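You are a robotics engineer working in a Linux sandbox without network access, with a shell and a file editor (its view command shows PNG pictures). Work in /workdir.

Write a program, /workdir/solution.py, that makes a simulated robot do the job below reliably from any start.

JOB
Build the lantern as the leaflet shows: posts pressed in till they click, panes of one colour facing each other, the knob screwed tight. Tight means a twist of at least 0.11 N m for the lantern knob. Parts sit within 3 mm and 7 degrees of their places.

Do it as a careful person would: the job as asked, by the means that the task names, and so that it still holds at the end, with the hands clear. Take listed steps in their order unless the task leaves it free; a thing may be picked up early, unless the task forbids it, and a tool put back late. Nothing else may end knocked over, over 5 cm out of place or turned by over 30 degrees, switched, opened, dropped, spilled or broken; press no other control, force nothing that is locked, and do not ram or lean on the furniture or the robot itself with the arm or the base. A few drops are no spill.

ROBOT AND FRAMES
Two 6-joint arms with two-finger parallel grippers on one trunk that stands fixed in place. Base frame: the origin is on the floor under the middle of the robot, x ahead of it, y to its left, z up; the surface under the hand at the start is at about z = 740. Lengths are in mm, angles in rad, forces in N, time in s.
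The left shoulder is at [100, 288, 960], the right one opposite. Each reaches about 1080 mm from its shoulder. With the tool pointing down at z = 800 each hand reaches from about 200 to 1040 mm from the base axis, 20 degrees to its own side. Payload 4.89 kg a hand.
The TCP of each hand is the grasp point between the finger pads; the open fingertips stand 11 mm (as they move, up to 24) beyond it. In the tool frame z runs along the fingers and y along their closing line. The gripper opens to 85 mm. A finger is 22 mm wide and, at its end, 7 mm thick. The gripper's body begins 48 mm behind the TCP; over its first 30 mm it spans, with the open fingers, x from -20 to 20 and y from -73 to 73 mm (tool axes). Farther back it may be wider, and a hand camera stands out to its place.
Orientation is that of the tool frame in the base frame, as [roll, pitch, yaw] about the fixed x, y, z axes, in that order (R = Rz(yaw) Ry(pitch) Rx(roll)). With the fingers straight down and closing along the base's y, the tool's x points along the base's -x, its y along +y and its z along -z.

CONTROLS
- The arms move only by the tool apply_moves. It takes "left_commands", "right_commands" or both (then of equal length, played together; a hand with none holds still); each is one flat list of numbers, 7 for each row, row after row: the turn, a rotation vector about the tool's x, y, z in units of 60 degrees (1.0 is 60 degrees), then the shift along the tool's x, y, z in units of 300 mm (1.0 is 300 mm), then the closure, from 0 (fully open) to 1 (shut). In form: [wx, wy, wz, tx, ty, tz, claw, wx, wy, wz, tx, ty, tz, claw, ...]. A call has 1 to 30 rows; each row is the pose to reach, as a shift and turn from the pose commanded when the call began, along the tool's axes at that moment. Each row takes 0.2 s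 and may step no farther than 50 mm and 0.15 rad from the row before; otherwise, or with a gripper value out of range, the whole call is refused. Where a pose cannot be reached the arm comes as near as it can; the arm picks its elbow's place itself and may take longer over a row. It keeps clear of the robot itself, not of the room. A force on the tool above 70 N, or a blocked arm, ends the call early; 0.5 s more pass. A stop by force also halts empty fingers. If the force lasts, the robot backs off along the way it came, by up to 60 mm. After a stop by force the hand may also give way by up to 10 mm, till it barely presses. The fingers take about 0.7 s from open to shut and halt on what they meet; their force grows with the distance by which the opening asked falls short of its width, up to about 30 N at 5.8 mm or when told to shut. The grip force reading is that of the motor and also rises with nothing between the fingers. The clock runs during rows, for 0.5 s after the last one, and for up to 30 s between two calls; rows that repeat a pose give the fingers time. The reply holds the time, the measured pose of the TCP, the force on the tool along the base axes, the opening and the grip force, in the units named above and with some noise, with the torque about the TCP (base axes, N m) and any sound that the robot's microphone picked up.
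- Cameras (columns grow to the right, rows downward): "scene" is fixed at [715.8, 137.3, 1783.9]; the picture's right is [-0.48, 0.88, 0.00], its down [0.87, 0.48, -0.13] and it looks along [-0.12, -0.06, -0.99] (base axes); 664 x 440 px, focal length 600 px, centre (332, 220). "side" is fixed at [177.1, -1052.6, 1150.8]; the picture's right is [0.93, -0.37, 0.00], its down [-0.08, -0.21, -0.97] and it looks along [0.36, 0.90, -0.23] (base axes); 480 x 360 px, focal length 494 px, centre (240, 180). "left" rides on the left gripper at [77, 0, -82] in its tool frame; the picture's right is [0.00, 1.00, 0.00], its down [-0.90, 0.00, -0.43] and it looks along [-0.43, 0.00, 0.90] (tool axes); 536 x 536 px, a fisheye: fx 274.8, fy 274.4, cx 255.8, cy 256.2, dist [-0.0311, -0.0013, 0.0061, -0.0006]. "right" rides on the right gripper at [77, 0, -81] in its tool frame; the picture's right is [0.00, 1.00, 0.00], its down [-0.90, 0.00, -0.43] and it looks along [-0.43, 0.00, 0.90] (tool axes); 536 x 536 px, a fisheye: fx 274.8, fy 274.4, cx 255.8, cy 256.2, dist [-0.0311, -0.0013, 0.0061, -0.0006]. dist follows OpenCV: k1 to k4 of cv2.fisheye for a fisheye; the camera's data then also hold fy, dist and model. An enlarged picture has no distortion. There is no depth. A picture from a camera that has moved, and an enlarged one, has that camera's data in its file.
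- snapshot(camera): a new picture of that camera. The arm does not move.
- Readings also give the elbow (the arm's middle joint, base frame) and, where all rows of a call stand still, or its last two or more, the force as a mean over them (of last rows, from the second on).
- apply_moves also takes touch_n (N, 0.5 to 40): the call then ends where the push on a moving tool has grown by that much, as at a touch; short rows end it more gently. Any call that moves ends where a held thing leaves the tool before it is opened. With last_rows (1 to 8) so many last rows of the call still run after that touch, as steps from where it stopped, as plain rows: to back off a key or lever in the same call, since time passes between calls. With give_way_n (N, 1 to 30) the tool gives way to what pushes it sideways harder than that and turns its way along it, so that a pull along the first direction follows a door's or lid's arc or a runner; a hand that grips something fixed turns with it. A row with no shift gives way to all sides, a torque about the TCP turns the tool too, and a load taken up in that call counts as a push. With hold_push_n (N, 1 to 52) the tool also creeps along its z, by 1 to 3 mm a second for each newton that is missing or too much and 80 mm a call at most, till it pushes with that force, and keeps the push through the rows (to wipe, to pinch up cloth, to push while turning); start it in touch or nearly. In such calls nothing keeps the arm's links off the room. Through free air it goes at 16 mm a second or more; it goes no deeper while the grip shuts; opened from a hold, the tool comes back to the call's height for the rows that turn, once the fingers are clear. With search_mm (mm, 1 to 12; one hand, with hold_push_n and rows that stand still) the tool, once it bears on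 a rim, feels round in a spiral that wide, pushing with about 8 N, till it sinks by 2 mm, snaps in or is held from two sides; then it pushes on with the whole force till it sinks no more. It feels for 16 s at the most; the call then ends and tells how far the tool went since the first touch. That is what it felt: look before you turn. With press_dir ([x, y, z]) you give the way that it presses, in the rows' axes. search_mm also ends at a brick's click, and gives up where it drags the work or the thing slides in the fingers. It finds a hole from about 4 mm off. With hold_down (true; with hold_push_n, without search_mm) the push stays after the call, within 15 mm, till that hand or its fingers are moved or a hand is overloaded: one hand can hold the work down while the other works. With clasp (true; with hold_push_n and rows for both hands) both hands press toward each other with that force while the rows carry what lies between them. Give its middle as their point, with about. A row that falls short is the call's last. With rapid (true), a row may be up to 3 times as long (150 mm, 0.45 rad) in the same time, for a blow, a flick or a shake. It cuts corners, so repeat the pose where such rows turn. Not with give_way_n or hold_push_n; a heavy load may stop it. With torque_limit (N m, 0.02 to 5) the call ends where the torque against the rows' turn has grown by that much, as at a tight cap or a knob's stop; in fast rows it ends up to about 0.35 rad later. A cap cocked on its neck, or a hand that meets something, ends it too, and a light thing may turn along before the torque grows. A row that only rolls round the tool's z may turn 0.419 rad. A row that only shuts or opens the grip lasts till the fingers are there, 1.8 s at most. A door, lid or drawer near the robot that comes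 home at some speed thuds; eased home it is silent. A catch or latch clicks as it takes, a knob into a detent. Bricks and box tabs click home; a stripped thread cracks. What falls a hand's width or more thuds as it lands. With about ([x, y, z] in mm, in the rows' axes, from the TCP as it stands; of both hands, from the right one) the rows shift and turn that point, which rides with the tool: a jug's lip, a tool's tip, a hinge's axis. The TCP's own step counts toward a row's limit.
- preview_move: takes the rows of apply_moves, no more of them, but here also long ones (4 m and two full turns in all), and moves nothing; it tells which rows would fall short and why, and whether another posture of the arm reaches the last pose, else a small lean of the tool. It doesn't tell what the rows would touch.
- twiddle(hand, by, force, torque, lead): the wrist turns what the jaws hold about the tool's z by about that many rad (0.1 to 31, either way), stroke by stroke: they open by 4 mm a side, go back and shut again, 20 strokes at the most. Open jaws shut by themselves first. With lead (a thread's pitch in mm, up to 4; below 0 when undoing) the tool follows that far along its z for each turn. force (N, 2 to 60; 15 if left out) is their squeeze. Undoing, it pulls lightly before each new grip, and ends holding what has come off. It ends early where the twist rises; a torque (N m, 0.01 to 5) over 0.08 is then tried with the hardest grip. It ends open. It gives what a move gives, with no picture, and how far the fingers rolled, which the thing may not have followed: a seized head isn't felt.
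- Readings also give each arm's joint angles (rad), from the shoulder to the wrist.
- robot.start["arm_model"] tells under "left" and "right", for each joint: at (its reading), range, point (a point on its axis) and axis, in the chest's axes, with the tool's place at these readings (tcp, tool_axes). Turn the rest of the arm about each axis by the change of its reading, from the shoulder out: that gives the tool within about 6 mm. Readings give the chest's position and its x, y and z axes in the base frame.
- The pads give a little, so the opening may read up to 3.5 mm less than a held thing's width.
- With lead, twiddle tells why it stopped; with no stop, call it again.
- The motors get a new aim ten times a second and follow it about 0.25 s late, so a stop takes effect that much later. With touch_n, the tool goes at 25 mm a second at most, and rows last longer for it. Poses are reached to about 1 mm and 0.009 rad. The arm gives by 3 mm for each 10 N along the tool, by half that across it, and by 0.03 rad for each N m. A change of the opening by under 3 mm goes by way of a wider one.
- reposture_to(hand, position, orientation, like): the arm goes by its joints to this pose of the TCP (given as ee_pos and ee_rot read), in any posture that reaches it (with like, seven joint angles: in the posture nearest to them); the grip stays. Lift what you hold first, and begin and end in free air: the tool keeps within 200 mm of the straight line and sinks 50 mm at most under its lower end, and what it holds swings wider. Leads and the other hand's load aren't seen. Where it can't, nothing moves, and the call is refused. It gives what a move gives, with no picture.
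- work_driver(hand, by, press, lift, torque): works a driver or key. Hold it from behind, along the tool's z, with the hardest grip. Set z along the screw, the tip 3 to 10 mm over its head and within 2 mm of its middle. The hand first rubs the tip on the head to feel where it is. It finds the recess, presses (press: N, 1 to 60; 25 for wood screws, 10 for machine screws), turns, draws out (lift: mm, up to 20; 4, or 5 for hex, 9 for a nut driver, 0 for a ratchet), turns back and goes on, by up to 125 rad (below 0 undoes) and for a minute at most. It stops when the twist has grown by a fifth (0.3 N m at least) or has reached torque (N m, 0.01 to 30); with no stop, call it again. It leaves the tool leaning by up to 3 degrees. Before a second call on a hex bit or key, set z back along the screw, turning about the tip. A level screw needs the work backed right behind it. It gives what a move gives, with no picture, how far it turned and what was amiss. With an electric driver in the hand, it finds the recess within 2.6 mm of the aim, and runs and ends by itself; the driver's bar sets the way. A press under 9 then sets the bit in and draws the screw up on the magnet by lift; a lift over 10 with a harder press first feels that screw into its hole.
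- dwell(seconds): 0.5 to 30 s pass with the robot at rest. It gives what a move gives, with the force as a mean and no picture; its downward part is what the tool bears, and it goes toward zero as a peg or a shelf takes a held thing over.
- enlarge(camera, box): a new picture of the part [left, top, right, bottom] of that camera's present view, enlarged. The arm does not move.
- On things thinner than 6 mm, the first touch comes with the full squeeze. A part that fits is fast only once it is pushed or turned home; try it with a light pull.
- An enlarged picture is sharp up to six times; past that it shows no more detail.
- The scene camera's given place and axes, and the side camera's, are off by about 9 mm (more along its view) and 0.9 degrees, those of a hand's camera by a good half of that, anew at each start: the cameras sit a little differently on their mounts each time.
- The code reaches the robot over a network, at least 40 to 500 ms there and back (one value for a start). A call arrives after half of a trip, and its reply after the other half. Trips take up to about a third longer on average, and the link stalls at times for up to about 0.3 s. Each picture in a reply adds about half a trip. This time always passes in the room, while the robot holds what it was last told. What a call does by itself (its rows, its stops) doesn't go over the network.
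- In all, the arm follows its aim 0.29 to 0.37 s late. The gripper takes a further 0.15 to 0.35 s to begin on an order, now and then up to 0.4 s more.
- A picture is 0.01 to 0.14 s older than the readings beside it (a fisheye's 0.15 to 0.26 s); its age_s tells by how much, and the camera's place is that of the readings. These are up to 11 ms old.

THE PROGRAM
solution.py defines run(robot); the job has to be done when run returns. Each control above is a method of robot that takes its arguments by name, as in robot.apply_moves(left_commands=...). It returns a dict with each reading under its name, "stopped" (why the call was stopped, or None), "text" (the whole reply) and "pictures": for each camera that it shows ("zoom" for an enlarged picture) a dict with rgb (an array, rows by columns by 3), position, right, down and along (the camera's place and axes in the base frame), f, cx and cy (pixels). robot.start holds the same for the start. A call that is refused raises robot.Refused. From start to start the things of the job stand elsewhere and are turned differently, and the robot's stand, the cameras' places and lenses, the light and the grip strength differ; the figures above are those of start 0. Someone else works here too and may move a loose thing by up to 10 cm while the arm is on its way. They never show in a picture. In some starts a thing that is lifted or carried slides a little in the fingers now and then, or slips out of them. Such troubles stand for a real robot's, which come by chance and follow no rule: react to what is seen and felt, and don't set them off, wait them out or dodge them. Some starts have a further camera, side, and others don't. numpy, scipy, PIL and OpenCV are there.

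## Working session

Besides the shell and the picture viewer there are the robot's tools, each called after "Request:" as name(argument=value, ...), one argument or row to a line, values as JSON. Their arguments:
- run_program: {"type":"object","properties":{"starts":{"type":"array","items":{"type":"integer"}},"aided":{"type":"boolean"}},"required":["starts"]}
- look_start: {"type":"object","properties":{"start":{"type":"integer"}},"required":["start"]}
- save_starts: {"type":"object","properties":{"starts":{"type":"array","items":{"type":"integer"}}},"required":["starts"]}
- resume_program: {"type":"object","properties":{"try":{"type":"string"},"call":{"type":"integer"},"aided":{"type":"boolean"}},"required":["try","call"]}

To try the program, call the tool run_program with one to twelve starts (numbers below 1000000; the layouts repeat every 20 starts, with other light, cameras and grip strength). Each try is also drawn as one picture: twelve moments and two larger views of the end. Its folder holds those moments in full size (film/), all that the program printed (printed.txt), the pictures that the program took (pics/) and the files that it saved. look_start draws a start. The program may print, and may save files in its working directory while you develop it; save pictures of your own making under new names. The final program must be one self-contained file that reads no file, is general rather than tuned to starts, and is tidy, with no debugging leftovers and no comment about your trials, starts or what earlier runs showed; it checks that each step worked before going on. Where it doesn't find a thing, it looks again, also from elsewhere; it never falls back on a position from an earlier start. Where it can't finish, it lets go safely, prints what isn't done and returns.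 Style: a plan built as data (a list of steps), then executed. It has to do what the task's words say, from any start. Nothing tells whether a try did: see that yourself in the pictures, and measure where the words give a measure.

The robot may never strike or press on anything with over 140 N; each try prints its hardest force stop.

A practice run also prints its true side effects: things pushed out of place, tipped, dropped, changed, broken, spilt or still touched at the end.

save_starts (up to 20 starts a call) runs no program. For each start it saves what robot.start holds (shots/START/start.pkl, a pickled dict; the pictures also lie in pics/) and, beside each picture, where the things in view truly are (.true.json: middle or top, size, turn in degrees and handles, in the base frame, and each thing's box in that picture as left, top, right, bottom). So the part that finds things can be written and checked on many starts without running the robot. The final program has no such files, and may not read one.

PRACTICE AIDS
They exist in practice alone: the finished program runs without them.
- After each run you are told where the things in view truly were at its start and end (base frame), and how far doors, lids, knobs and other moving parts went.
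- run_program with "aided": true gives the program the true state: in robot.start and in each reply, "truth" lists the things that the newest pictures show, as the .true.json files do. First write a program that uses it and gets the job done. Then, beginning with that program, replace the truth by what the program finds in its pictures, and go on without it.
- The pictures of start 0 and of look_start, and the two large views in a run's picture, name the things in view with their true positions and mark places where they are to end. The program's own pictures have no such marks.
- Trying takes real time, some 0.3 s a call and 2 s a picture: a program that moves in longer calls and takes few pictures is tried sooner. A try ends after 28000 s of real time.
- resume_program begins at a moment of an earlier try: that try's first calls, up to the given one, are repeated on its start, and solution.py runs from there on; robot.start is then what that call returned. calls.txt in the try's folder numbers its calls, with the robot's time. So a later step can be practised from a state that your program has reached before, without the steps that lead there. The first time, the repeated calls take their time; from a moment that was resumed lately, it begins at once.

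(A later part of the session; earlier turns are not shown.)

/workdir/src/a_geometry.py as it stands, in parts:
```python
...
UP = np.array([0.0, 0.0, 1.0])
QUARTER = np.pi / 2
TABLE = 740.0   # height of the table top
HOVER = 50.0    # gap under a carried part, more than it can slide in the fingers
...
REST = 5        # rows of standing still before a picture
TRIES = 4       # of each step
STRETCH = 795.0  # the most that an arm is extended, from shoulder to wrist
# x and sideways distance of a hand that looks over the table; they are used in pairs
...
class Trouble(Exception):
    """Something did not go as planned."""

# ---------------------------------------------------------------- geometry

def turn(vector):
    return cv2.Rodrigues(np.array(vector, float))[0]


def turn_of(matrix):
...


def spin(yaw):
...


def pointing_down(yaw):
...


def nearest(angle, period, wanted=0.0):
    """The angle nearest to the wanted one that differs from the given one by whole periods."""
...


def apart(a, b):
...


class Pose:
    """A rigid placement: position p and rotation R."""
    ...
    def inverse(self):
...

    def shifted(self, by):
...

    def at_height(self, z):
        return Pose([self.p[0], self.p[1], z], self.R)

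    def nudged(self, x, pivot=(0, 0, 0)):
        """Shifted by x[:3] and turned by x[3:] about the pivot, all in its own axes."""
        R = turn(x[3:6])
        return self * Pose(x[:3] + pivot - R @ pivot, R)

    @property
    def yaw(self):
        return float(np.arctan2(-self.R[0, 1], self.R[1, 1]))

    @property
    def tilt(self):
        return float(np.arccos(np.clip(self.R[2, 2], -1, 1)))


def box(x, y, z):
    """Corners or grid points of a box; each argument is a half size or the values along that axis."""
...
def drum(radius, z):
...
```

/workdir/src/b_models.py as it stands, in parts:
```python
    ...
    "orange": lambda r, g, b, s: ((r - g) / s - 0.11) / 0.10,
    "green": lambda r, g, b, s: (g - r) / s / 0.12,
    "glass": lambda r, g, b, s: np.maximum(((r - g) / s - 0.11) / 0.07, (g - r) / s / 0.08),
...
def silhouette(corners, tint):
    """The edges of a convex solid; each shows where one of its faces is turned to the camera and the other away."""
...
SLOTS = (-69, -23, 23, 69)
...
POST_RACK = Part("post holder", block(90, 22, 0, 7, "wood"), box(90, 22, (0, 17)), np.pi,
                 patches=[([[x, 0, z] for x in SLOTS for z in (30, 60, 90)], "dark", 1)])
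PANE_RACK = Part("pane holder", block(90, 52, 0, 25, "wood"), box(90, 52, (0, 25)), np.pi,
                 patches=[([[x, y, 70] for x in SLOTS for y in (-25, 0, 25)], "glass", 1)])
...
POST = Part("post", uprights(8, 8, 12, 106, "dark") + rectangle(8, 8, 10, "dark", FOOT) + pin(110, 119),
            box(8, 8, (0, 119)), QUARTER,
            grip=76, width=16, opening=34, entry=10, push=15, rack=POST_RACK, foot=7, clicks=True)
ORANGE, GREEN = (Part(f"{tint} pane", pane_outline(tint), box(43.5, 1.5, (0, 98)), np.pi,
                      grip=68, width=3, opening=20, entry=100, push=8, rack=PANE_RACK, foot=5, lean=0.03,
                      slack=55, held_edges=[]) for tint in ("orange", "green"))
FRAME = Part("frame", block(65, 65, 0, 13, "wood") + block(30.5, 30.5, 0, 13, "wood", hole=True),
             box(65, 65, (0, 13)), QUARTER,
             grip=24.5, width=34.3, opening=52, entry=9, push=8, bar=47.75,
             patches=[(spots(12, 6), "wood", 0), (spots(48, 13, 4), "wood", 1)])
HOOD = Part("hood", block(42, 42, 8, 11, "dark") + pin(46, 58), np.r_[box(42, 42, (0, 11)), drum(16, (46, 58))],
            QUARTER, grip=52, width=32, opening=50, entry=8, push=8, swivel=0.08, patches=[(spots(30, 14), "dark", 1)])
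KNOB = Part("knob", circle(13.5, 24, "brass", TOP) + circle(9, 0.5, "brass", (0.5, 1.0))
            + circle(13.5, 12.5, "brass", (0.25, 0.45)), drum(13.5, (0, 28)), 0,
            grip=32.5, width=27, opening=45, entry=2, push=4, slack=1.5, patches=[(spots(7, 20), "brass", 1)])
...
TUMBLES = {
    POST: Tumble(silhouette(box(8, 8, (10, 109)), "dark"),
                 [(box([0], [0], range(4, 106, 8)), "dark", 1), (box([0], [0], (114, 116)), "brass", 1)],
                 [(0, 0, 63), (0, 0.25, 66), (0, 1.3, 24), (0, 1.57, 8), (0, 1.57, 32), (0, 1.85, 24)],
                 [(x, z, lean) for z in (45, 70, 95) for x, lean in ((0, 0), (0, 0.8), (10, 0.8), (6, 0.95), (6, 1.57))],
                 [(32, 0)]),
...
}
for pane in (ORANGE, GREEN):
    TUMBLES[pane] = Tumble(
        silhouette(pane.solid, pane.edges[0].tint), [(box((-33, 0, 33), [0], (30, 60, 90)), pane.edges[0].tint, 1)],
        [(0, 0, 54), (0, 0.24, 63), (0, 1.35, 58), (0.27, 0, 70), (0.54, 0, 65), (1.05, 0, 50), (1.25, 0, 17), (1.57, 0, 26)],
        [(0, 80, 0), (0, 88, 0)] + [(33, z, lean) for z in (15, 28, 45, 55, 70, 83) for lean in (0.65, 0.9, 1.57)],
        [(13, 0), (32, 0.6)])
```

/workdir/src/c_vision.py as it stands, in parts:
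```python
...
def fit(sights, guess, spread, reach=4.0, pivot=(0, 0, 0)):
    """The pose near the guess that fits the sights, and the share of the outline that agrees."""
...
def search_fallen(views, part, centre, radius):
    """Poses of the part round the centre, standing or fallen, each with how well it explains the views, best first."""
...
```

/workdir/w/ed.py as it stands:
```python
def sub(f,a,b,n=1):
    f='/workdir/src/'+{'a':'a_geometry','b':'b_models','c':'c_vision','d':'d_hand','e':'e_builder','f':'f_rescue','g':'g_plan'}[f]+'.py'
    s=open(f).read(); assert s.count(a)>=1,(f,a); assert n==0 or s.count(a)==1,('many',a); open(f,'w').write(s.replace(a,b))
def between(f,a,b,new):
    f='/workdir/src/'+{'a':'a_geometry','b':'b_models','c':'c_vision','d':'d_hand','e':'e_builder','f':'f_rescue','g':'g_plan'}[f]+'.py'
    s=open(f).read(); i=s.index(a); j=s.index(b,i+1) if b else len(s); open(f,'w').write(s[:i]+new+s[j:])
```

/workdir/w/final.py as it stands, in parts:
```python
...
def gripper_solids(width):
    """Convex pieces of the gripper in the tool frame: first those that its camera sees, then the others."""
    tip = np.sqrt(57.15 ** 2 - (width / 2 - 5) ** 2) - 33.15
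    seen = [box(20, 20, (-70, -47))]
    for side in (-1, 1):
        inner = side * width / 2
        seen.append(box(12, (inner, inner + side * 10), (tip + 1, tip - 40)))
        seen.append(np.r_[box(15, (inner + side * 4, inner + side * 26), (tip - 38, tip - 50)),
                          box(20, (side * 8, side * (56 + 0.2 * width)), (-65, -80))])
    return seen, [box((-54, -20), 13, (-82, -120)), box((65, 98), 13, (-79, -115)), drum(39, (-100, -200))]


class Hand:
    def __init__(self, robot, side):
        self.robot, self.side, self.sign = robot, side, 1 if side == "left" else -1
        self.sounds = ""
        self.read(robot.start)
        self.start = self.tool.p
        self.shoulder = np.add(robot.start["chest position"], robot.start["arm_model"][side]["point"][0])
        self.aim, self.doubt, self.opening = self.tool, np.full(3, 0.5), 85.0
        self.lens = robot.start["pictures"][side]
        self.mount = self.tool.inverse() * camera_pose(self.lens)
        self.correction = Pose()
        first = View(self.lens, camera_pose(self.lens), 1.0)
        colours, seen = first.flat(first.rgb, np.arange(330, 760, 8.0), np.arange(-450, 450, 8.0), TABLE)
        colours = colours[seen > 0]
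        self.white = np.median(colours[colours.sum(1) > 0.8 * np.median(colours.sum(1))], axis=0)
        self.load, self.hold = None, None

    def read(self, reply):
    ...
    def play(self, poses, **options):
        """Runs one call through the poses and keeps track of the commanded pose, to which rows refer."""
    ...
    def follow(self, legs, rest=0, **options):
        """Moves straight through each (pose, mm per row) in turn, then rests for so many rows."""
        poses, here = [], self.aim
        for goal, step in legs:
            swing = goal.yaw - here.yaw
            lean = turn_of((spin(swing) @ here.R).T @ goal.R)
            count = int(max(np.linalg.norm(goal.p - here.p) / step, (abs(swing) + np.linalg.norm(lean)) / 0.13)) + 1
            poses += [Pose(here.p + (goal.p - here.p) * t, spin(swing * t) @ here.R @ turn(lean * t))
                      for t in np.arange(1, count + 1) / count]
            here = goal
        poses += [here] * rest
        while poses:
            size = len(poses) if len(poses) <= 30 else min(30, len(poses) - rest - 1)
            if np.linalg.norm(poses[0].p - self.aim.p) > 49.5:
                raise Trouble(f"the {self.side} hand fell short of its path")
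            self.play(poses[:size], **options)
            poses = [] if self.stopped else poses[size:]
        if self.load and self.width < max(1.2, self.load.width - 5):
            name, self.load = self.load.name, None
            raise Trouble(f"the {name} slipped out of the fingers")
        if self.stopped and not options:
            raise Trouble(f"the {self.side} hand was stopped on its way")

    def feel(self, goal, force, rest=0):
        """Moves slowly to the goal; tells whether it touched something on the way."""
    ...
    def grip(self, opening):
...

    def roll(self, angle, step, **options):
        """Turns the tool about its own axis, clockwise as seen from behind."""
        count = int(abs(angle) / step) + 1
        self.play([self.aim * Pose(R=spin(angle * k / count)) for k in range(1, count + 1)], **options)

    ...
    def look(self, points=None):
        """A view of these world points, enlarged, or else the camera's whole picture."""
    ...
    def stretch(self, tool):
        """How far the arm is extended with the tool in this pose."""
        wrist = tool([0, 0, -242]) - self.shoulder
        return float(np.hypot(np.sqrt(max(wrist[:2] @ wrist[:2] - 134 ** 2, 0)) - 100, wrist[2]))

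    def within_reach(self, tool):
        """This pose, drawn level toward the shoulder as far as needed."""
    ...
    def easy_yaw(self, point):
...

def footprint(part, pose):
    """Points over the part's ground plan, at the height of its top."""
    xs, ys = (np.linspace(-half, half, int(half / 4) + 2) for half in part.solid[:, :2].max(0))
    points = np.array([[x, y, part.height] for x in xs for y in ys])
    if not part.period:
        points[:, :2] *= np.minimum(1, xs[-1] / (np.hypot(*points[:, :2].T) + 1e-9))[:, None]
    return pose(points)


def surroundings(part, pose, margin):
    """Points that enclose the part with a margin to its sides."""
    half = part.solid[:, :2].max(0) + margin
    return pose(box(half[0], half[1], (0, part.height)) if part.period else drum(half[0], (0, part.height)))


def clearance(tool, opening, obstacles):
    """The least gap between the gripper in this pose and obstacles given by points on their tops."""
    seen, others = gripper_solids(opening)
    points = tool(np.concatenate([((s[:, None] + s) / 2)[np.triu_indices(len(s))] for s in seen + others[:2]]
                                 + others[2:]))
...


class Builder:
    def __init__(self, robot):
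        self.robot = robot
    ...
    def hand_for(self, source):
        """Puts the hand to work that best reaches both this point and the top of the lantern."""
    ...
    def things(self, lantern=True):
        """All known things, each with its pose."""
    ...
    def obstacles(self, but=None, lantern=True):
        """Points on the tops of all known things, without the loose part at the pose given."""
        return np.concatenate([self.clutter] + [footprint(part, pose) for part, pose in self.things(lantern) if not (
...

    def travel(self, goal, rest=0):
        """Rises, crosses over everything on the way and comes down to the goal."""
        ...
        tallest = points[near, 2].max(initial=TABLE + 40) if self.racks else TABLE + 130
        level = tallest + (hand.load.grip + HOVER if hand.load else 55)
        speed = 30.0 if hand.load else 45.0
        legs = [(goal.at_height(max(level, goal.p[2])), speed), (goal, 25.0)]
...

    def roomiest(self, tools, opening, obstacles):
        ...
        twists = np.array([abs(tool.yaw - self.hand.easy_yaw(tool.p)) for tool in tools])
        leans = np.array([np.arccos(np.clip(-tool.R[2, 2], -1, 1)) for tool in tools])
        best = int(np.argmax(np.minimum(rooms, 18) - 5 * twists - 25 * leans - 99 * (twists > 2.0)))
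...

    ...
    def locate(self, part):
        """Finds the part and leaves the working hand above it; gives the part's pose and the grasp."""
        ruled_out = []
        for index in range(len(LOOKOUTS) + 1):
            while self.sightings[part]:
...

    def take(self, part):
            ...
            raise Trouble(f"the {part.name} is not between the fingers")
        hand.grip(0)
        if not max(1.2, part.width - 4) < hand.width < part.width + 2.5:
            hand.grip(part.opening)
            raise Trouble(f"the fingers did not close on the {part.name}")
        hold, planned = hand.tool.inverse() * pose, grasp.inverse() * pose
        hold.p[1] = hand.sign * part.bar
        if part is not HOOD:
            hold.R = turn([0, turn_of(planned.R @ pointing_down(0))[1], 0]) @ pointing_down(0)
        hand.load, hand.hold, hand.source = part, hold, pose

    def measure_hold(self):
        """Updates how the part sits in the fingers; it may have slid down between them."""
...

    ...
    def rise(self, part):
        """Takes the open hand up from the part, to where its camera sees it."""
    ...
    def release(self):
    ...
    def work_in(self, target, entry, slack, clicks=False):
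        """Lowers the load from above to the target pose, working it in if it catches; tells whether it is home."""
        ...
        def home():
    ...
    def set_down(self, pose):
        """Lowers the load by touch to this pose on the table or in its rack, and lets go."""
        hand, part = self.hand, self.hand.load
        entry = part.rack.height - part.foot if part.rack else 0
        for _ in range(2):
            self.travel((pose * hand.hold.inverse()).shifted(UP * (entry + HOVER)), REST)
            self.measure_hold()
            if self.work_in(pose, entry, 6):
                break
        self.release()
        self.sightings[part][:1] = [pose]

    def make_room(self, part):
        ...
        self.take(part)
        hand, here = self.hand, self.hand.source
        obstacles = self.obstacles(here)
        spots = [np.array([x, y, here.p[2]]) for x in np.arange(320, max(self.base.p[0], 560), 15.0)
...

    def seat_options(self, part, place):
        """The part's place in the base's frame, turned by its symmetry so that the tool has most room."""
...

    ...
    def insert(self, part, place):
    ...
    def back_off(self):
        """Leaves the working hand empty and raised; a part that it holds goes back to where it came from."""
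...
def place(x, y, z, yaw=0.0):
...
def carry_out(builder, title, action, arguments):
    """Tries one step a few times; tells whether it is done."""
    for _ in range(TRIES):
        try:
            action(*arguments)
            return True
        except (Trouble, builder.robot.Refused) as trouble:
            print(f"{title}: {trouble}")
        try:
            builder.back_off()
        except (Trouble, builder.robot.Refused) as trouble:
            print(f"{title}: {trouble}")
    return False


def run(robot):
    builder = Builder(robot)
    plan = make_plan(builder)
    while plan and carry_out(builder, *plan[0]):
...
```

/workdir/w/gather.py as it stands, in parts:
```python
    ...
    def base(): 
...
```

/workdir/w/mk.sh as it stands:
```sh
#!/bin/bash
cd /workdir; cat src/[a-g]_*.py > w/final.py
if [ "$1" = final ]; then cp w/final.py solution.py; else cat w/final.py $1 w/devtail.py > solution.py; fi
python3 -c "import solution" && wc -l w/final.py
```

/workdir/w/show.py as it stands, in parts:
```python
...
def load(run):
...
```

```bash
cd /workdir && python3 - <<'E'
import sys; sys.path.insert(0,'w')
from ed import *
sub('b','''    "green": lambda''','''    "rosy": lambda r, g, b, s: ((r - 1.6 * g + 0.6 * b) / s - 0.025) / 0.07,
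    "green": lambda''')
sub('b','''for pane in (ORANGE, GREEN):''','''for pane, tint in ((ORANGE, "rosy"), (GREEN, "green")):''')
sub('b','''silhouette(pane.solid, pane.edges[0].tint), [(box((-33, 0, 33), [0], (30, 60, 90)), pane.edges[0].tint, 1)],''','''silhouette(pane.solid, tint), [(box((-33, 0, 33), [0], (30, 60, 90)), tint, 1)],''')
E
w/mk.sh; export OMP_NUM_THREADS=1 OPENBLAS_NUM_THREADS=1; time timeout 570 python3 w/t9.py "orange pane" 2>&1 | sort -k6,6n | tail -42
```

```text
1224 w/final.py
2 6 orange pane tilt 0.0 | q0.49 e[-0.1  0.6 -0.7] t0 | next q0.37 e[-1.6  6.   5. ] t90 9s
3 6 orange pane tilt 0.0 | q0.57 e[ 0.7  0.7 -1.1] t2 | next q0.35 e[ 1.4  1.2 10. ] t7 8s
4 6 orange pane tilt 0.0 | q0.57 e[ 3.9 -4.5  5. ] t89 | next q0.53 e[1.1 0.3 1.5] t2 8s
9 6 orange pane tilt 0.0 | q0.50 e[ 2.2  1.1 -0.9] t4 | next q0.46 e[0.1 5.6 5.2] t89 7s
6 6 orange pane tilt 2.0 | q0.59 e[ 1.  -0.4 -0.7] t2 | next q0.34 e[2.1 6.1 7.5] t75 7s
7 6 orange pane tilt 17.0 | q0.35 e[-0.2 -0.2 -1.6] t17 | next q0.20 e[ 5.   9.3 -6.1] t24 8s
0 6 orange pane tilt 31.0 | q0.69 e[ 0.9 -0.2 -0.6] t31 | next q0.38 e[-19.2  -7.    5.1] t6 11s
1 6 orange pane tilt 31.0 | q0.73 e[-0.1  0.8 -1.2] t31 | next q0.41 e[-20.4   8.3   5.5] t4 10s
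5 6 orange pane tilt 31.0 | q0.76 e[ 1.  -0.2 -0.8] t31 | next q0.51 e[-9.6 -1.1 -6.1] t17 8s
8 5 orange pane tilt 31.0 | q0.71 e[-0.5 -0.2 -0.5] t31 | next q0.37 e[16.6 -2.6 -5.3] t10 7s
2 8 orange pane tilt 54.0 | q0.78 e[ 0.5  0.4 -1. ] t54 | next q0.40 e[-30.8  -3.7 -17.1] t10 8s
3 8 orange pane tilt 54.0 | q0.79 e[-1.   0.2 -0.5] t54 | next q0.51 e[7.  5.7 9.9] t37 9s
4 8 orange pane tilt 54.0 | q0.84 e[ 0.9 -0.7  0.1] t54 | next q0.56 e[-7.2 -6.1 12.7] t37 8s
6 8 orange pane tilt 54.0 | q0.74 e[ 0.7  0.  -0.5] t54 | next q0.35 e[-18.8  -1.  -13.9] t55 6s
9 8 orange pane tilt 54.0 | q0.81 e[ 0.6  0.3 -0.5] t54 | next q0.36 e[ -6.3   4.  -42.6] t73 7s
1 8 orange pane tilt 108.0 | q0.74 e[ 0.3 -0.4 -1.6] t107 | next q0.74 e[ 0.3 -0.4 -1.6] t73 10s
real	2m12.675s
user	3m17.765s
sys	0m3.307s
```

```bash
cd /workdir && cat > src/f_rescue.py <<'E'
# ---------------------------------------------------------------- parts that have slipped

@dataclass
class Pick:
    """A way to take a fallen part."""
    cost: float
    opening: float
    entering: Pose  # the tool when the fingers are round the part
    closing: Pose   # the tool when they shut
    pose: Pose      # the part, turned by its symmetry
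    hold: Pose
    lean: float


class Rescue:
    """Finds a part that has slipped out of the fingers and, if it has fallen over, stands it where it came from."""

    def __init__(self, builder, part, home):
        self.builder, self.part, self.home = builder, part, home
        self.obstacles = builder.obstacles(home)
        self.farthest = max(filling(*thing)[:, 0].max() for thing in builder.things())

    def run(self):
        for _ in range(6):
            try:
                pose = self.find()
                if pose is None:
                    return
                self.handle(pose)
            except Trouble as trouble:
                print(f"standing up the {self.part.name}: {trouble}")
                self.builder.back_off()

    # ---- finding it

    def stands(self, pose):
        return pose.tilt < 0.09 and (not self.part.rack or any(
            part is self.part and np.linalg.norm(pose.p - known.p) < 8 for part, known in self.builder.things()))

    def look_round(self, centre, radius, least):
        """The poses round the centre in which such a part seems to lie, the likeliest first."""
        hand, views, found = self.builder.hand_for(centre), [], []
        for x, y in ((-20, 0), (60, 70), (60, -70)):
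            spot = [centre[0] + x, centre[1] + y, TABLE + 130 + radius]
            self.builder.travel(hand.within_reach(Pose(spot, pointing_down(0))), REST)
            views.append(hand.look(centre + box(radius, radius, 30)))
        for pose, score in search_fallen(views, self.part, centre, radius):
            if score > least and all(apart(pose(self.part.middle), other(self.part.middle)) > 28 for other in found):
                found.append(pose)
        return [pose for pose in found if not self.stands(pose)]

    def find(self):
        for centre in (self.home.p, self.builder.base.p):
            for guess in self.look_round(centre, 170, 0.15)[:2]:
                for pose in self.look_round(guess(self.part.middle), 70, 0.35 if self.part.rack else 0.22):
                    return pose
        return None

    # ---- choosing a way

    def cost(self, tool, opening, obstacles):
        """How awkward this pose of the tool is; infinite if it is out of reach or has no room."""
        hand = self.builder.hand
        outward = (tool.p - hand.shoulder) * [1, 1, 0] / apart(tool.p, hand.shoulder)
        pitch = np.arctan2(tool.R[:, 2] @ outward, -tool.R[2, 2])
        lean, twist, wrist = np.pi - tool.tilt, abs(tool.yaw - hand.easy_yaw(tool.p)), tool([0, 0, -WRIST])
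        if (lean > 1.02 or abs(pitch) > 0.9 or twist > 2.3 or hand.stretch(tool.shifted(100 * UP)) > STRETCH
                or not 250 < wrist[0] < max(self.farthest, tool.p[0]) + 60):
            return np.inf
        forearm = wrist - 100 * (outward * np.cos(pitch) + UP * np.sin(pitch))
        room = min(clearance(tool, opening, obstacles), np.linalg.norm(obstacles - forearm, axis=1).min() - 75)
        floor = min(tool(solid)[:, 2].min() for solids in gripper_solids(opening) for solid in solids) - TABLE + 4
        return 8 / room + 4 / floor + lean + abs(pitch) + 0.3 * twist if min(room, floor) > 0.5 else np.inf

    def picks(self, pose):
        """The ways to take the part as it lies. A flat pane is first tipped up with the lower finger."""
        part, tumble = self.part, TUMBLES[self.part]
        obstacles = np.r_[self.obstacles, filling(part, pose)]
        for flip, yaw, (x, z, lean), roll, (opening, lift) in product(
                (0, np.pi)[:1 + part.seen_edge_on], part.turns, tumble.holds, (0, np.pi), tumble.openings):
            turned = pose.nudged(np.array([0, 0, 0, 0, flip, 0]), part.middle) * Pose(R=spin(yaw))
            grasp = Pose([x, 0, z], turn([0, lean, 0]) @ pointing_down(roll)) * Pose([0, 0, -PAD])
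            entering = closing = level = turned * grasp
            if lift:
                upward, far_edge = np.sign(level.R[2, 1]), grasp.inverse()(part.solid)[:, 2].max()
                closing = level.nudged(np.array([0, 0, 0, upward * lift, 0, 0]), np.array([0, 0, far_edge]))
                entering = Pose(level([0, 0, 3]), closing.R) * Pose([0, upward * (opening / 2 - 5.5), -11.5])
            cost = self.cost(entering, opening, obstacles) + 2 * lift + 0.05 * abs(z - part.middle[2] - 15)
            if cost < np.inf:
                yield Pick(cost, opening, entering, closing, turned, grasp.inverse(), lean)

    def at_home(self, pick):
        """The part's poses where it came from; a pane that is held askew enters its slot corner first."""
        tip = 0.4 * pick.lean * self.part.seen_edge_on
        return [(self.home * Pose(R=spin(yaw))).nudged(np.array([30 * tip, 0, 0, 0, -tip, 0]), self.part.solid[0])
                for yaw in self.part.turns]

    def best_way(self, pose, targets):
        """The cost, the pick and the target of the easiest way from this pose to one of targets(pick)."""
        ways = [(pick.cost + self.cost(target * pick.hold.inverse(), self.part.opening, self.obstacles), pick, target)
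                for pick in sorted(self.picks(pose), key=lambda pick: pick.cost)[:12] for target in targets(pick)]
        return min(ways, key=lambda way: way[0], default=(np.inf, None, None))

    def halfway_poses(self, pose):
        """Where the part could be laid if it cannot be stood up at once; those that allow that, the best first."""
        part = self.part
        if part.seen_edge_on:
            rack = self.builder.racks[part.rack]
            x, y, z = rack.inverse()(pose(part.middle))
            poses = [pose.shifted(rack.R @ [0, side - y, 0]) for side in (-35, 35) if abs(z - part.rack.height) < 5]
        else:
            spot = self.builder.free_spot(self.home, 100)
            poses = [Pose([*spot, TABLE + part.width / 2], spin(yaw) @ turn([0, -QUARTER, 0])) * Pose(-part.middle)
                     for yaw in np.arange(8) * np.pi / 4]
        costs = [self.best_way(pose, self.at_home)[0] for pose in poses]
        return [poses[k] for k in np.argsort(costs) if costs[k] < np.inf]

    # ---- doing it

    def handle(self, pose):
        cost, pick, target = self.best_way(pose, self.at_home)
        if cost == np.inf:
            poses = self.halfway_poses(pose)
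            if poses and self.part.seen_edge_on:
                return self.drag(pose, poses[0])
            cost, pick, target = self.best_way(pose, lambda pick: poses[:4])
        if cost == np.inf:
            raise Trouble("there is no room to take it")
        return self.carry(pick, target)

    def drag(self, pose, target):
        """Slides a pane that lies flat on its holder, with the fingertips, until it juts out."""
        hand, by = self.builder.hand, target.p - pose.p
        yaw = nearest(self.builder.racks[self.part.rack].yaw, np.pi)
        tool = Pose(pose(self.part.middle) - 0.5 * by + 25 * UP, pointing_down(yaw))
        hand.opening = 13
        self.builder.travel(tool.shifted(30 * UP))
        if not hand.feel(tool.shifted(-6 * UP), 3) or hand.tool.p[2] > tool.p[2] + 6:
            raise Trouble("the fingers did not come to rest on it")
        hand.play([hand.aim.shifted(by * k / 12) for k in range(1, 13)], hold_push_n=4)
        self.builder.rise(self.part)

    def carry(self, pick, target):
        hand, part = self.builder.hand, self.part
        hand.opening = pick.opening
        self.builder.travel(pick.entering * Pose([0, 0, -55]))
        if hand.feel(pick.entering, 4) and np.linalg.norm(hand.tool.p - pick.entering.p) > 8:
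            hand.follow([(hand.aim * Pose([0, 0, -40]), 8.0)])
            raise Trouble("the fingers met something on the way to it")
        hand.follow([(pick.closing, 5.0)], 2)
        hand.close_on(part, pick.hold, pick.pose)
        if not part.seen_edge_on:
            hand.follow([(hand.aim.shifted(15 * UP), 5.0)], REST)
            pose = hand.tool * hand.hold
            pose, agreement = fit([(hand.look(surroundings(part, pose, 5)), TUMBLES[part].edges)], pose,
                                  [2, 0.3, 2, 0.005, 0.04, 0], 4, part.middle)
            hand.hold = hand.tool.inverse() * pose if agreement > 0.3 else hand.hold
        self.builder.set_down(target)


E
cat > w/e2.py <<'E'
import sys; sys.path.insert(0,'w')
from ed import *
sub('a','''STRETCH = 795.0''','''PAD = 13.0      # from the TCP on to the middle of the pads' front half
WRIST = 242.0   # from the TCP back to the middle of the wrist
STRETCH = 795.0''')
sub('b','(0, 1.35, 58), ','')
sub('b','''    @property
    def middle(self):''','''    @property
    def turns(self):
        """Turns about its axis that map it onto itself."""
        return np.arange(0, 6.28, self.period or np.pi / 6)

    @property
    def middle(self):''')
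sub('d','''    return seen, [box((-54, -20), 13, (-82, -120)), box((65, 98), 13, (-79, -115)), drum(39, (-100, -200))]
''','''    return seen, [box((-54, -20), 13, (-82, -120)), box((65, 98), 13, (-79, -115)), drum(39, (-100, -200)),
                  drum(65, (-200, -300))]


@lru_cache
def gripper_faces(width):
    return [np.unique(ConvexHull(solid).equations.round(4), axis=0) for solids in gripper_solids(width) for solid in solids]


def clearance(tool, opening, obstacles):
    """The least gap between the gripper in this pose and the points of obstacles."""
    points = tool.inverse()(obstacles)
    points = points[np.hypot(points[:, 0], points[:, 1]) < 130]
    return min(float((points @ faces[:, :3].T + faces[:, 3]).max(1).min(initial=99.0)) for faces in gripper_faces(opening))
''')
sub('d','tool([0, 0, -242])','tool([0, 0, -WRIST])')
sub('d','''        self.load, self.hold = None, None
''','''        self.load, self.hold, self.source = None, None, None  # the part held, its pose in the tool, where it was
        self.lost = None                                      # a part that has slipped out
''')
sub('d','''            name, self.load = self.load.name, None
            raise Trouble(f"the {name} slipped out of the fingers")''','''            self.lost, self.load = self.load, None
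            raise Trouble(f"the {self.lost.name} slipped out of the fingers")''')
sub('d','''    def roll(self''','''    def close_on(self, part, hold, source):
        opening = self.opening
        self.grip(0)
        if not max(1.2, part.width - 4) < self.width < part.width + 2.5:
            self.grip(opening)
            raise Trouble(f"the fingers did not close on the {part.name}")
        self.load, self.hold, self.source = part, hold, source

    def roll(self''')
between('e','def footprint','def surroundings','''def filling(part, pose):
    """Points that fill the part's bounding box, or its cylinder if it is round."""
    low, high = part.solid.min(0), part.solid.max(0)
    points = box(*(np.linspace(a, b, int((b - a) / 6) + 2) for a, b in zip(low, high)))
    if not part.period:
        points[:, :2] *= np.minimum(1, high[0] / (np.hypot(*points[:, :2].T) + 1e-9))[:, None]
    return pose(points)


''')
between('e','def clearance','class Builder','')
sub('e','footprint(','filling(',0)
sub('e','Points on the tops of all known things','Points in all known things')
sub('e','''        level = tallest + (hand.load.grip + HOVER if hand.load else 55)
''','''        level = tallest + (goal.p[2] - (goal * hand.hold)(hand.load.solid)[:, 2].min() + HOVER if hand.load else 55)
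''')
sub('e','''np.array([np.arccos(np.clip(-tool.R[2, 2], -1, 1)) for tool in tools])''','''np.array([np.pi - tool.tilt for tool in tools])''')
between('e','''        hand.grip(0)
        if not max(1.2''','''    def measure_hold''','''        hold, planned = hand.tool.inverse() * pose, grasp.inverse() * pose
        hold.p[1] = hand.sign * part.bar
        if part is not HOOD:
            hold.R = turn([0, turn_of(planned.R @ pointing_down(0))[1], 0]) @ pointing_down(0)
        hand.close_on(part, hold, pose)

''')
sub('e','''        entry = part.rack.height - part.foot if part.rack else 0
        for _ in range(2):
            self.travel((pose * hand.hold.inverse()).shifted(UP * (entry + HOVER)), REST)
            self.measure_hold()
            if self.work_in(pose, entry, 6):
                break
        self.release()
        self.sightings[part][:1] = [pose]
''','''        entry = part.rack.height - part.foot if part.rack and pose.tilt < 1 else 0
        for aside in (0, 2.5, -2.5):
            self.travel((pose * hand.hold.inverse()).shifted(UP * (entry + HOVER)), REST)
            self.measure_hold()
            if self.work_in(pose * Pose([aside, 0, 0]), entry, max(6, entry - 8)):
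                break
        self.release()

    def free_spot(self, here, room):
        """A place on the table near this pose with that much room around it, or as much as there is."""
        obstacles = np.unique(self.obstacles(here)[:, :2] // 4, axis=0) * 4 + 2
        spots = [spot for spot in box(np.arange(320, max(self.base.p[0], 560), 15), np.arange(-330, 330, 15), [TABLE])
                 if apart(spot, self.base.p) > 180 and self.hand.stretch(Pose(spot + 150 * UP, pointing_down(0))) < STRETCH]
        return max(spots, key=lambda spot: min(np.hypot(*(obstacles - spot[:2]).T).min(), room)
                   - 0.03 * apart(spot, here.p))[:2]
''')
between('e','''        hand, here = self.hand, self.hand.source
''','''    def seat_options''','''        here = self.hand.source
        pose = Pose([*self.free_spot(here, 65), TABLE], here.R)
        self.set_down(pose)
        self.sightings[part] = [pose]

''')
sub('e','''        ruled_out = []
        for index in''','''        hand, ruled_out = self.hand, []
        if hand.lost in TUMBLES:
            Rescue(self, hand.lost, hand.source).run()
        hand.lost = self.hand.lost = None
        for index in''')
E
python3 w/e2.py; w/mk.sh
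```

```text
1405 w/final.py
```

```bash
cd /workdir && python3 - <<'E'
import sys; sys.path.insert(0,'w')
from ed import *
sub('a','''

# ---------------------------------------------------------------- geometry''','''

class Slip(Trouble):
    """A part has slipped out of the fingers."""

    def __init__(self, part, source):
        super().__init__(f"the {part.name} slipped out of the fingers")
        self.part, self.source = part, source


# ---------------------------------------------------------------- geometry''')
sub('d','''        self.lost = None                                      # a part that has slipped out
''','')
sub('d','''            self.lost, self.load = self.load, None
            raise Trouble(f"the {self.lost.name} slipped out of the fingers")''','''            part, self.load = self.load, None
            raise Slip(part, self.source)''')
sub('e','''        hand, ruled_out = self.hand, []
        if hand.lost in TUMBLES:
            Rescue(self, hand.lost, hand.source).run()
        hand.lost = self.hand.lost = None
''','''        ruled_out = []
''')
between('g','''    for _ in range(TRIES):''','''def run(''','''    for _ in range(TRIES):
        try:
            action(*arguments)
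            return True
        except (Trouble, builder.robot.Refused) as trouble:
            print(f"{title}: {trouble}")
            try:
                builder.back_off()
                if isinstance(trouble, Slip) and trouble.part in TUMBLES:
                    Rescue(builder, trouble.part, trouble.source).run()
            except (Trouble, builder.robot.Refused) as further:
                print(f"{title}: {further}")
    return False


''')
E
w/mk.sh; ls shots | head -30; ls shots/0 shots/0/pics
cat > w/t11.py <<'E'
exec(open('w/bench.py').read())
import json,os,multiprocessing as mp
class R:
    Refused=Exception
def world(s):
    r=R(); r.start=pickle.load(open(f'shots/{s}/start.pkl','rb')); B=Builder(r); T=[]
    for f in glob.glob(f'shots/{s}/pics/*.true.json'):
        d=json.load(open(f)); d=d if isinstance(d,list) else d.get('things',d)
        T+=[t for t in d if not any(u['name']==t['name'] and apart(u['centre'],t['centre'])<5 for u in T)]
    g=lambda n:[t for t in T if t['name'].endswith(n)]
    P=lambda t,z=TABLE:Pose([*t['centre'][:2],z],spin(np.radians(t['yaw'])))
    B.base=P(g('base')[0])
    for part,n in((PANE_RACK,'pane'),(POST_RACK,'post')):
        c=np.array(sorted(t['centre'] for t in g(n))); assert len(c)==4
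        B.racks[part]=Pose([*c.mean(0)[:2],TABLE],spin(np.arctan2(*(c[-1]-c[0])[1::-1])))
    for part in (FRAME,HOOD,KNOB): B.sightings[part]=[P(g(part.name)[0])]
    return B
def show(w): return '  none    ' if w[0]==np.inf else f"{w[0]:4.1f}/{w[1].lean:.1f}{'s' if w[1].opening==32 and w[1].entering is not w[1].closing else ' '} "
def panes(s):
    B=world(s); B.hand=B.hands[0]; rack=B.racks[PANE_RACK]
    B.built=[(POST,place(x,y,16)) for x in(-48,48) for y in(-48,48)]
    slot=lambda k:rack*Pose([SLOTS[k],0,5],spin(QUARTER))
    out=f'{s:2d} y{np.degrees(rack.yaw):4.0f} '
    def lean(k,a,z=22.5): return rack*Pose([SLOTS[k],0,z],turn([0,a,0])@spin(QUARTER))
    def ramp(sg): return rack*Pose([sg*167,0,1.5],turn([0,-sg*1.25,0])@spin(QUARTER))
    for k,others,pose in ((0,(1,2,3),lean(0,.54)),(2,(1,3),lean(2,.54)),(2,(1,3),lean(2,-.54)),(1,(3,),lean(1,1.06)),(3,(1,),lean(3,-1.06)),(0,(1,2,3),ramp(-1)),(3,(1,),ramp(1)),(1,(3,),lean(1,-1.57,26.5)),(3,(),lean(3,-1.57,26.5)),(2,(1,3),slot(2).nudged(np.array([8,0,0,0,-.24,0]),ORANGE.solid[0]))):
        B.sightings[ORANGE]=[slot(j) for j in others]
        r=Rescue(B,ORANGE,slot(k)); w=r.best_way(pose,r.at_home)
        out+=show(w) if w[0]<np.inf else f'  drag{len(r.halfway_poses(pose))}   '
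    print(out,flush=True)
def posts(s):
    B=world(s); rack=B.racks[POST_RACK]; rng=np.random.default_rng(s)
    B.sightings[ORANGE]=[B.racks[PANE_RACK]*Pose([x,0,5],spin(QUARTER)) for x in SLOTS]
    out=f'{s:2d} '
    for part in [POST]*7+[KNOB]*3:
        k=rng.integers(4); slot=lambda k:rack*Pose([SLOTS[k],0,7])
        home=slot(k) if part is POST else B.sightings[KNOB][0]
        B.sightings[POST]=[slot(j) for j in range(k+1,4)]
        while 1:
            pose=Pose([*(home.p[:2]+rng.normal(0,60,2)),TABLE+part.width/2],spin(rng.uniform(0,6.28))@turn([0,1.57 if part is POST or rng.random()<.4 else 3.14,0]))*Pose(-part.middle)
            from scipy.spatial import cKDTree
            if cKDTree(B.obstacles(home)).query(filling(part,pose))[0].min()>4: break
        B.hand=min(B.hands,key=lambda h:h.stretch(Pose(pose.p+130*UP,pointing_down(0))))
        r=Rescue(B,part,home); w=r.best_way(pose,r.at_home)
        if w[0]==np.inf:
            P=r.halfway_poses(pose); w=r.best_way(pose,lambda p:P[:4]); out+=f'h{len(P)}'
        else: out+='  '
        out+=show(w)
    print(out,flush=True)
def work(js):
    for j in js:
        try: globals()[sys.argv[1]](j)
        except (AssertionError,IndexError): pass
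ps=[mp.Process(target=work,args=(range(i,20,2),)) for i in range(2)]
[p.start() for p in ps];[p.join() for p in ps]
E
export OMP_NUM_THREADS=1 OPENBLAS_NUM_THREADS=1; echo "         31out@0   31out@2   31in@2    61out     61in      rampnear  rampfar   flatover  flat      tilted"; time timeout 500 python3 w/t11.py panes | sort -n
```

```text
1411 w/final.py
0
1
10
11
12
13
14
15
16
17
18
19
2
3
4
5
6
7
8
9
shots/0:
pics
start.pkl

shots/0/pics:
000_left.json
000_left.png
000_left.true.json
000_right.json
000_right.png
000_right.true.json
000_scene.json
000_scene.png
000_scene.true.json
000_side.json
000_side.png
000_side.true.json
         31out@0   31out@2   31in@2    61out     61in      rampnear  rampfar   flatover  flat      tilted
 0 y  13  5.7/0.0s  5.7/0.0s  5.7/0.0s   drag0     drag0     drag0     drag0    8.1/1.6s   drag2    4.3/0.0  
 1 y -14  5.8/0.0s  5.8/0.0s  5.8/0.0s   drag0     drag0     drag0     drag0    7.5/1.6s   drag1    4.3/0.0  
 2 y  16  5.7/0.0s  5.7/0.0s  5.7/0.0s   drag0     drag0     drag0     drag0    7.4/0.0s   drag2    4.3/0.0  
 3 y  36  5.5/0.0s  5.5/0.0s  5.5/0.0s   drag0     drag0     drag0     drag0    7.1/0.0s   drag2    4.1/0.0  
 4 y  37  5.4/0.0s  5.4/0.0s  5.4/0.0s   drag0     drag0     drag0     drag0    6.8/0.0s   drag2    4.1/0.0  
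 5 y   0  5.8/0.0s  5.8/0.0s  5.8/0.0s   drag0     drag0     drag0     drag0    7.8/1.6s   drag2    4.4/0.0  
 6 y   3  5.8/0.0s  5.8/0.0s  5.8/0.0s   drag0     drag0     drag0     drag0    8.2/1.6s   drag2    4.4/0.0  
 7 y  10  5.7/0.0s  5.7/0.0s  5.7/0.0s   drag0     drag0     drag0     drag0    8.6/1.6s   drag1    4.3/0.0  
 8 y   5  5.8/0.0s  5.8/0.0s  5.8/0.0s   drag0     drag0     drag0     drag0    8.0/1.6s   drag1    4.3/0.0  
 9 y   4  5.8/0.0s  5.8/0.0s  5.8/0.0s   drag0     drag0     drag0     drag0    7.9/1.6s   drag1    4.4/0.0  
10 y -12  5.9/0.0s  5.9/0.0s  5.9/0.0s   drag0     drag0     drag0     drag0    7.5/1.6s   drag1    4.4/0.0  
11 y  23  5.6/0.0s  5.6/0.0s  5.6/0.0s   drag0     drag0     drag0     drag0    7.3/0.0s   drag2    4.2/0.0  
12 y -19  5.8/0.0s  5.8/0.0s  5.8/0.0s   drag0     drag0     drag0     drag0    7.3/1.6s   drag1    4.3/0.0  
13 y  25  5.5/0.0s  5.6/0.0s  5.5/0.0s   drag0     drag0     drag0     drag0    7.1/0.0s   drag1    4.2/0.0  
14 y  12  5.6/0.0s  5.6/0.0s  5.6/0.0s   drag0     drag0     drag0     drag0    8.8/1.6s   drag2    4.3/0.0  
15 y   7  5.8/0.0s  5.8/0.0s  5.8/0.0s   drag0     drag0     drag0     drag0    7.9/1.6s   drag2    4.3/0.0  
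16 y  11  5.7/0.0s  5.7/0.0s  5.7/0.0s   drag0     drag0     drag0     drag0    7.4/0.0s   drag1    4.3/0.0  
17 y  18  5.6/0.0s  5.6/0.0s  5.6/0.0s   drag0     drag0     drag0     drag0    7.3/0.0s   drag2    4.3/0.0  
18 y  22  5.5/0.0s  5.6/0.0s  5.5/0.0s   drag0     drag0     drag0     drag0    7.1/0.0s   drag2    4.2/0.0  
19 y  -8  5.9/0.0s  5.9/0.0s  5.9/0.0s   drag0     drag0     drag0     drag0    7.5/1.6s   drag1    4.4/0.0  
real	1m10.285s
user	2m2.248s
sys	0m0.432s
```

```bash
cd /workdir && python3 - <<'E'
import sys; sys.path.insert(0,'w')
from ed import *
sub('f','lean > 1.02','lean > 1.1')
sub('f','''            if cost < np.inf:
                yield''','''            if cost < np.inf and all(clearance(closing.shifted(share * (entering.p - closing.p)), opening, self.obstacles) > 0.5
                                     for share in (0, 0.4, 0.7, 0.85)):
                yield''')
sub('b','for z in (15, 28, 45, 55, 70, 83)','for z in (15, 26, 36, 49, 62, 72, 83)')
E
w/mk.sh; cat > w/t12.py <<'E'
src=open('w/t11.py').read().split('def panes')[0]; exec(src)
B=world(5); B.hand=B.hands[0]; rack=B.racks[PANE_RACK]
slot=lambda k:rack*Pose([SLOTS[k],0,5],spin(QUARTER))
def lean(k,a,z=22.5): return rack*Pose([SLOTS[k],0,z],turn([0,a,0])@spin(QUARTER))
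def ramp(sg): return rack*Pose([sg*167,0,1.5],turn([0,-sg*1.25,0])@spin(QUARTER))
np.set_printoptions(precision=1,suppress=True)
for k,others,pose in ((2,(1,3),lean(2,.54)),(1,(3,),lean(1,1.06)),(0,(1,2,3),ramp(-1))):
    B.sightings[ORANGE]=[slot(j) for j in others]
    r=Rescue(B,ORANGE,slot(k)); oc=r.cost; L=[]
    def cost(tool,opening,obs):
        if np.pi-tool.tilt<1.1 and abs(tool.yaw)<2:
            f=sys._getframe(1).f_locals
            L.append((f['z'],f['lean'],f['lift'],round(np.pi-tool.tilt,2),round(clearance(tool,opening,r.obstacles),1),round(clearance(tool,opening,filling(ORANGE,pose)),1),round(min(tool(s)[:,2].min() for s in gripper_solids(opening)[0])-TABLE,1),round(oc(tool,opening,obs),1)))
        return oc(tool,opening,obs)
    r.cost=cost; P=list(r.picks(pose)); print('case',k,len(P))
    for l in sorted(set(L),key=lambda l:-min(l[4],l[5],l[6]+4))[:9]: print('  ',*l)
E
python3 w/t12.py
```

```text
1412 w/final.py
case 2 4
   88 0 0.6 0.06 8.6 4.3 92.0 2.5
   36 0.9 0 1.01 1.0 5.0 30.4 10.1
   36 0.9 0 1.01 1.0 5.0 30.4 10.2
   36 0.9 0 1.01 1.0 5.0 30.4 9.8
   36 0.9 0 1.01 1.0 5.0 30.4 9.7
   83 0.9 0.6 0.75 1.2 -0.0 80.0 inf
   26 0.9 0 1.01 -0.2 5.0 21.9 inf
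   80 0 0.6 0.06 4.1 -0.3 85.1 inf
   83 0.65 0.6 0.55 2.7 -0.4 83.1 inf
case 1 12
   72 1.57 0.6 1.06 5.8 4.0 34.6 3.4
   26 1.57 0.6 1.06 5.8 4.0 34.5 4.0
   26 1.57 0.6 1.06 5.8 4.0 34.5 3.4
   72 1.57 0.6 1.06 5.8 4.0 34.6 4.0
   36 1.57 0.6 1.06 3.6 4.0 29.7 4.2
   36 1.57 0.6 1.06 3.6 4.0 29.7 3.7
   62 1.57 0.6 1.06 3.6 4.0 29.7 4.2
   62 1.57 0.6 1.06 3.6 4.0 29.7 3.7
   15 1.57 0.6 1.06 0.7 4.0 39.9 13.0
case 0 4
   62 1.57 0.6 1.01 1.5 4.0 -1.5 8.6
   36 1.57 0.6 1.01 1.5 4.0 -1.5 8.5
   36 1.57 0.6 1.01 1.5 4.0 -1.5 8.6
   49 1.57 0.6 1.01 11.6 4.0 -5.6 inf
   49 0.9 0.6 0.8 0.9 -1.8 -3.2 inf
   36 0.9 0.6 0.8 7.2 -1.6 -7.2 inf
   36 0.65 0.6 0.73 -2.8 -3.8 -6.1 inf
   62 0.9 0.6 0.8 -4.6 -1.3 0.9 inf
   49 0.65 0.6 0.73 -1.3 -4.7 -2.0 inf
```

```bash
cd /workdir && cat > w/t13.py <<'E'
src=open('w/t11.py').read().split('def panes')[0]; exec(src)
def fine(part,pose):
    low,high=part.solid.min(0),part.solid.max(0); return pose(box(*(np.linspace(a,b,int((b-a)/1.5)+2) for a,b in zip(low,high))))
rack=Pose([0,0,0]); slot=lambda k:rack*Pose([SLOTS[k],0,5],spin(QUARTER))
pose=rack*Pose([SLOTS[2],0,22.5],turn([0,.54,0])@spin(QUARTER))
N=fine(ORANGE,slot(3)); H=filling(PANE_RACK,rack)
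for x in (33,36,39):
  for lean in (.5,.65,.8,.95):
    row=[]
    for z in (26,31,36,41,46,51,56,61):
        tool=pose*Pose([x,0,z],turn([0,lean,0])@pointing_down(0))*Pose([0,0,-PAD])
        row.append(f'{clearance(tool,12,N):5.1f}/{clearance(tool,12,H):4.1f}')
    print(x,lean,round(np.pi-tool.tilt,2),*row)
E
python3 w/t13.py; python3 - <<'E'
import cv2
im=cv2.imread('/workdir/start0/pics/000_side.png'); print(im.shape)
E
```

```text
33 0.5 0.72  -8.2/ 0.3  -7.1/ 3.3  -5.0/ 5.3  -3.8/ 6.7  -4.7/10.3  -4.8/12.8  -4.8/15.3  -4.8/18.5
33 0.65 0.82  -4.5/-0.0  -4.5/ 1.6  -4.4/ 5.3  -3.3/ 7.1  -4.7/10.3  -4.8/12.7  -4.8/15.3  -4.8/17.7
33 0.8 0.93  -1.1/ 0.3  -1.1/ 2.3  -1.1/ 5.3  -2.4/ 7.3  -4.0/10.3  -4.7/12.3  -4.8/15.3  -4.8/17.4
33 0.95 1.05   2.0/ 0.3   2.1/ 2.0   0.6/ 4.9  -0.9/ 6.2  -2.5/10.3  -4.5/11.9  -4.7/15.3  -4.8/17.6
36 0.5 0.72  -5.9/ 0.2  -5.7/ 1.9  -4.7/ 5.3  -3.8/ 8.1  -4.7/10.3  -4.8/12.5  -4.8/15.3  -4.8/17.6
36 0.65 0.82  -2.3/ 0.3  -2.2/ 2.6  -2.2/ 5.3  -3.2/ 6.9  -4.7/ 9.9  -4.7/11.1  -4.8/15.0  -4.8/16.6
36 0.8 0.93   1.1/ 0.3   1.1/ 1.7   0.1/ 5.2  -1.7/ 6.6  -3.2/10.1  -4.7/11.5  -4.7/15.0  -4.8/16.4
36 0.95 1.05   4.4/ 0.3   3.2/ 2.1   1.4/ 5.3  -0.1/ 7.8  -1.8/10.3  -3.8/12.6  -4.7/15.3  -4.8/16.7
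39 0.5 0.72  -3.7/ 0.3  -3.6/ 3.1  -3.4/ 5.3  -3.7/ 6.8  -4.7/10.3  -4.7/12.9  -4.8/15.3  -4.8/18.3
39 0.65 0.82  -0.0/ 0.1  -0.1/ 1.7  -0.2/ 5.3  -1.7/ 7.3  -3.2/10.3  -4.7/12.9  -4.7/15.3  -4.8/17.6
39 0.8 0.93   3.3/ 0.3   2.9/ 2.1   1.2/ 5.3  -0.5/ 7.2  -2.3/10.3  -4.0/12.2  -4.7/15.3  -4.8/17.2
39 0.95 1.05   5.9/ 0.3   3.9/ 2.2   2.2/ 5.1   0.6/ 6.3  -1.1/10.1  -3.1/11.8  -4.7/15.3  -4.7/17.5
(360, 480, 3)
```

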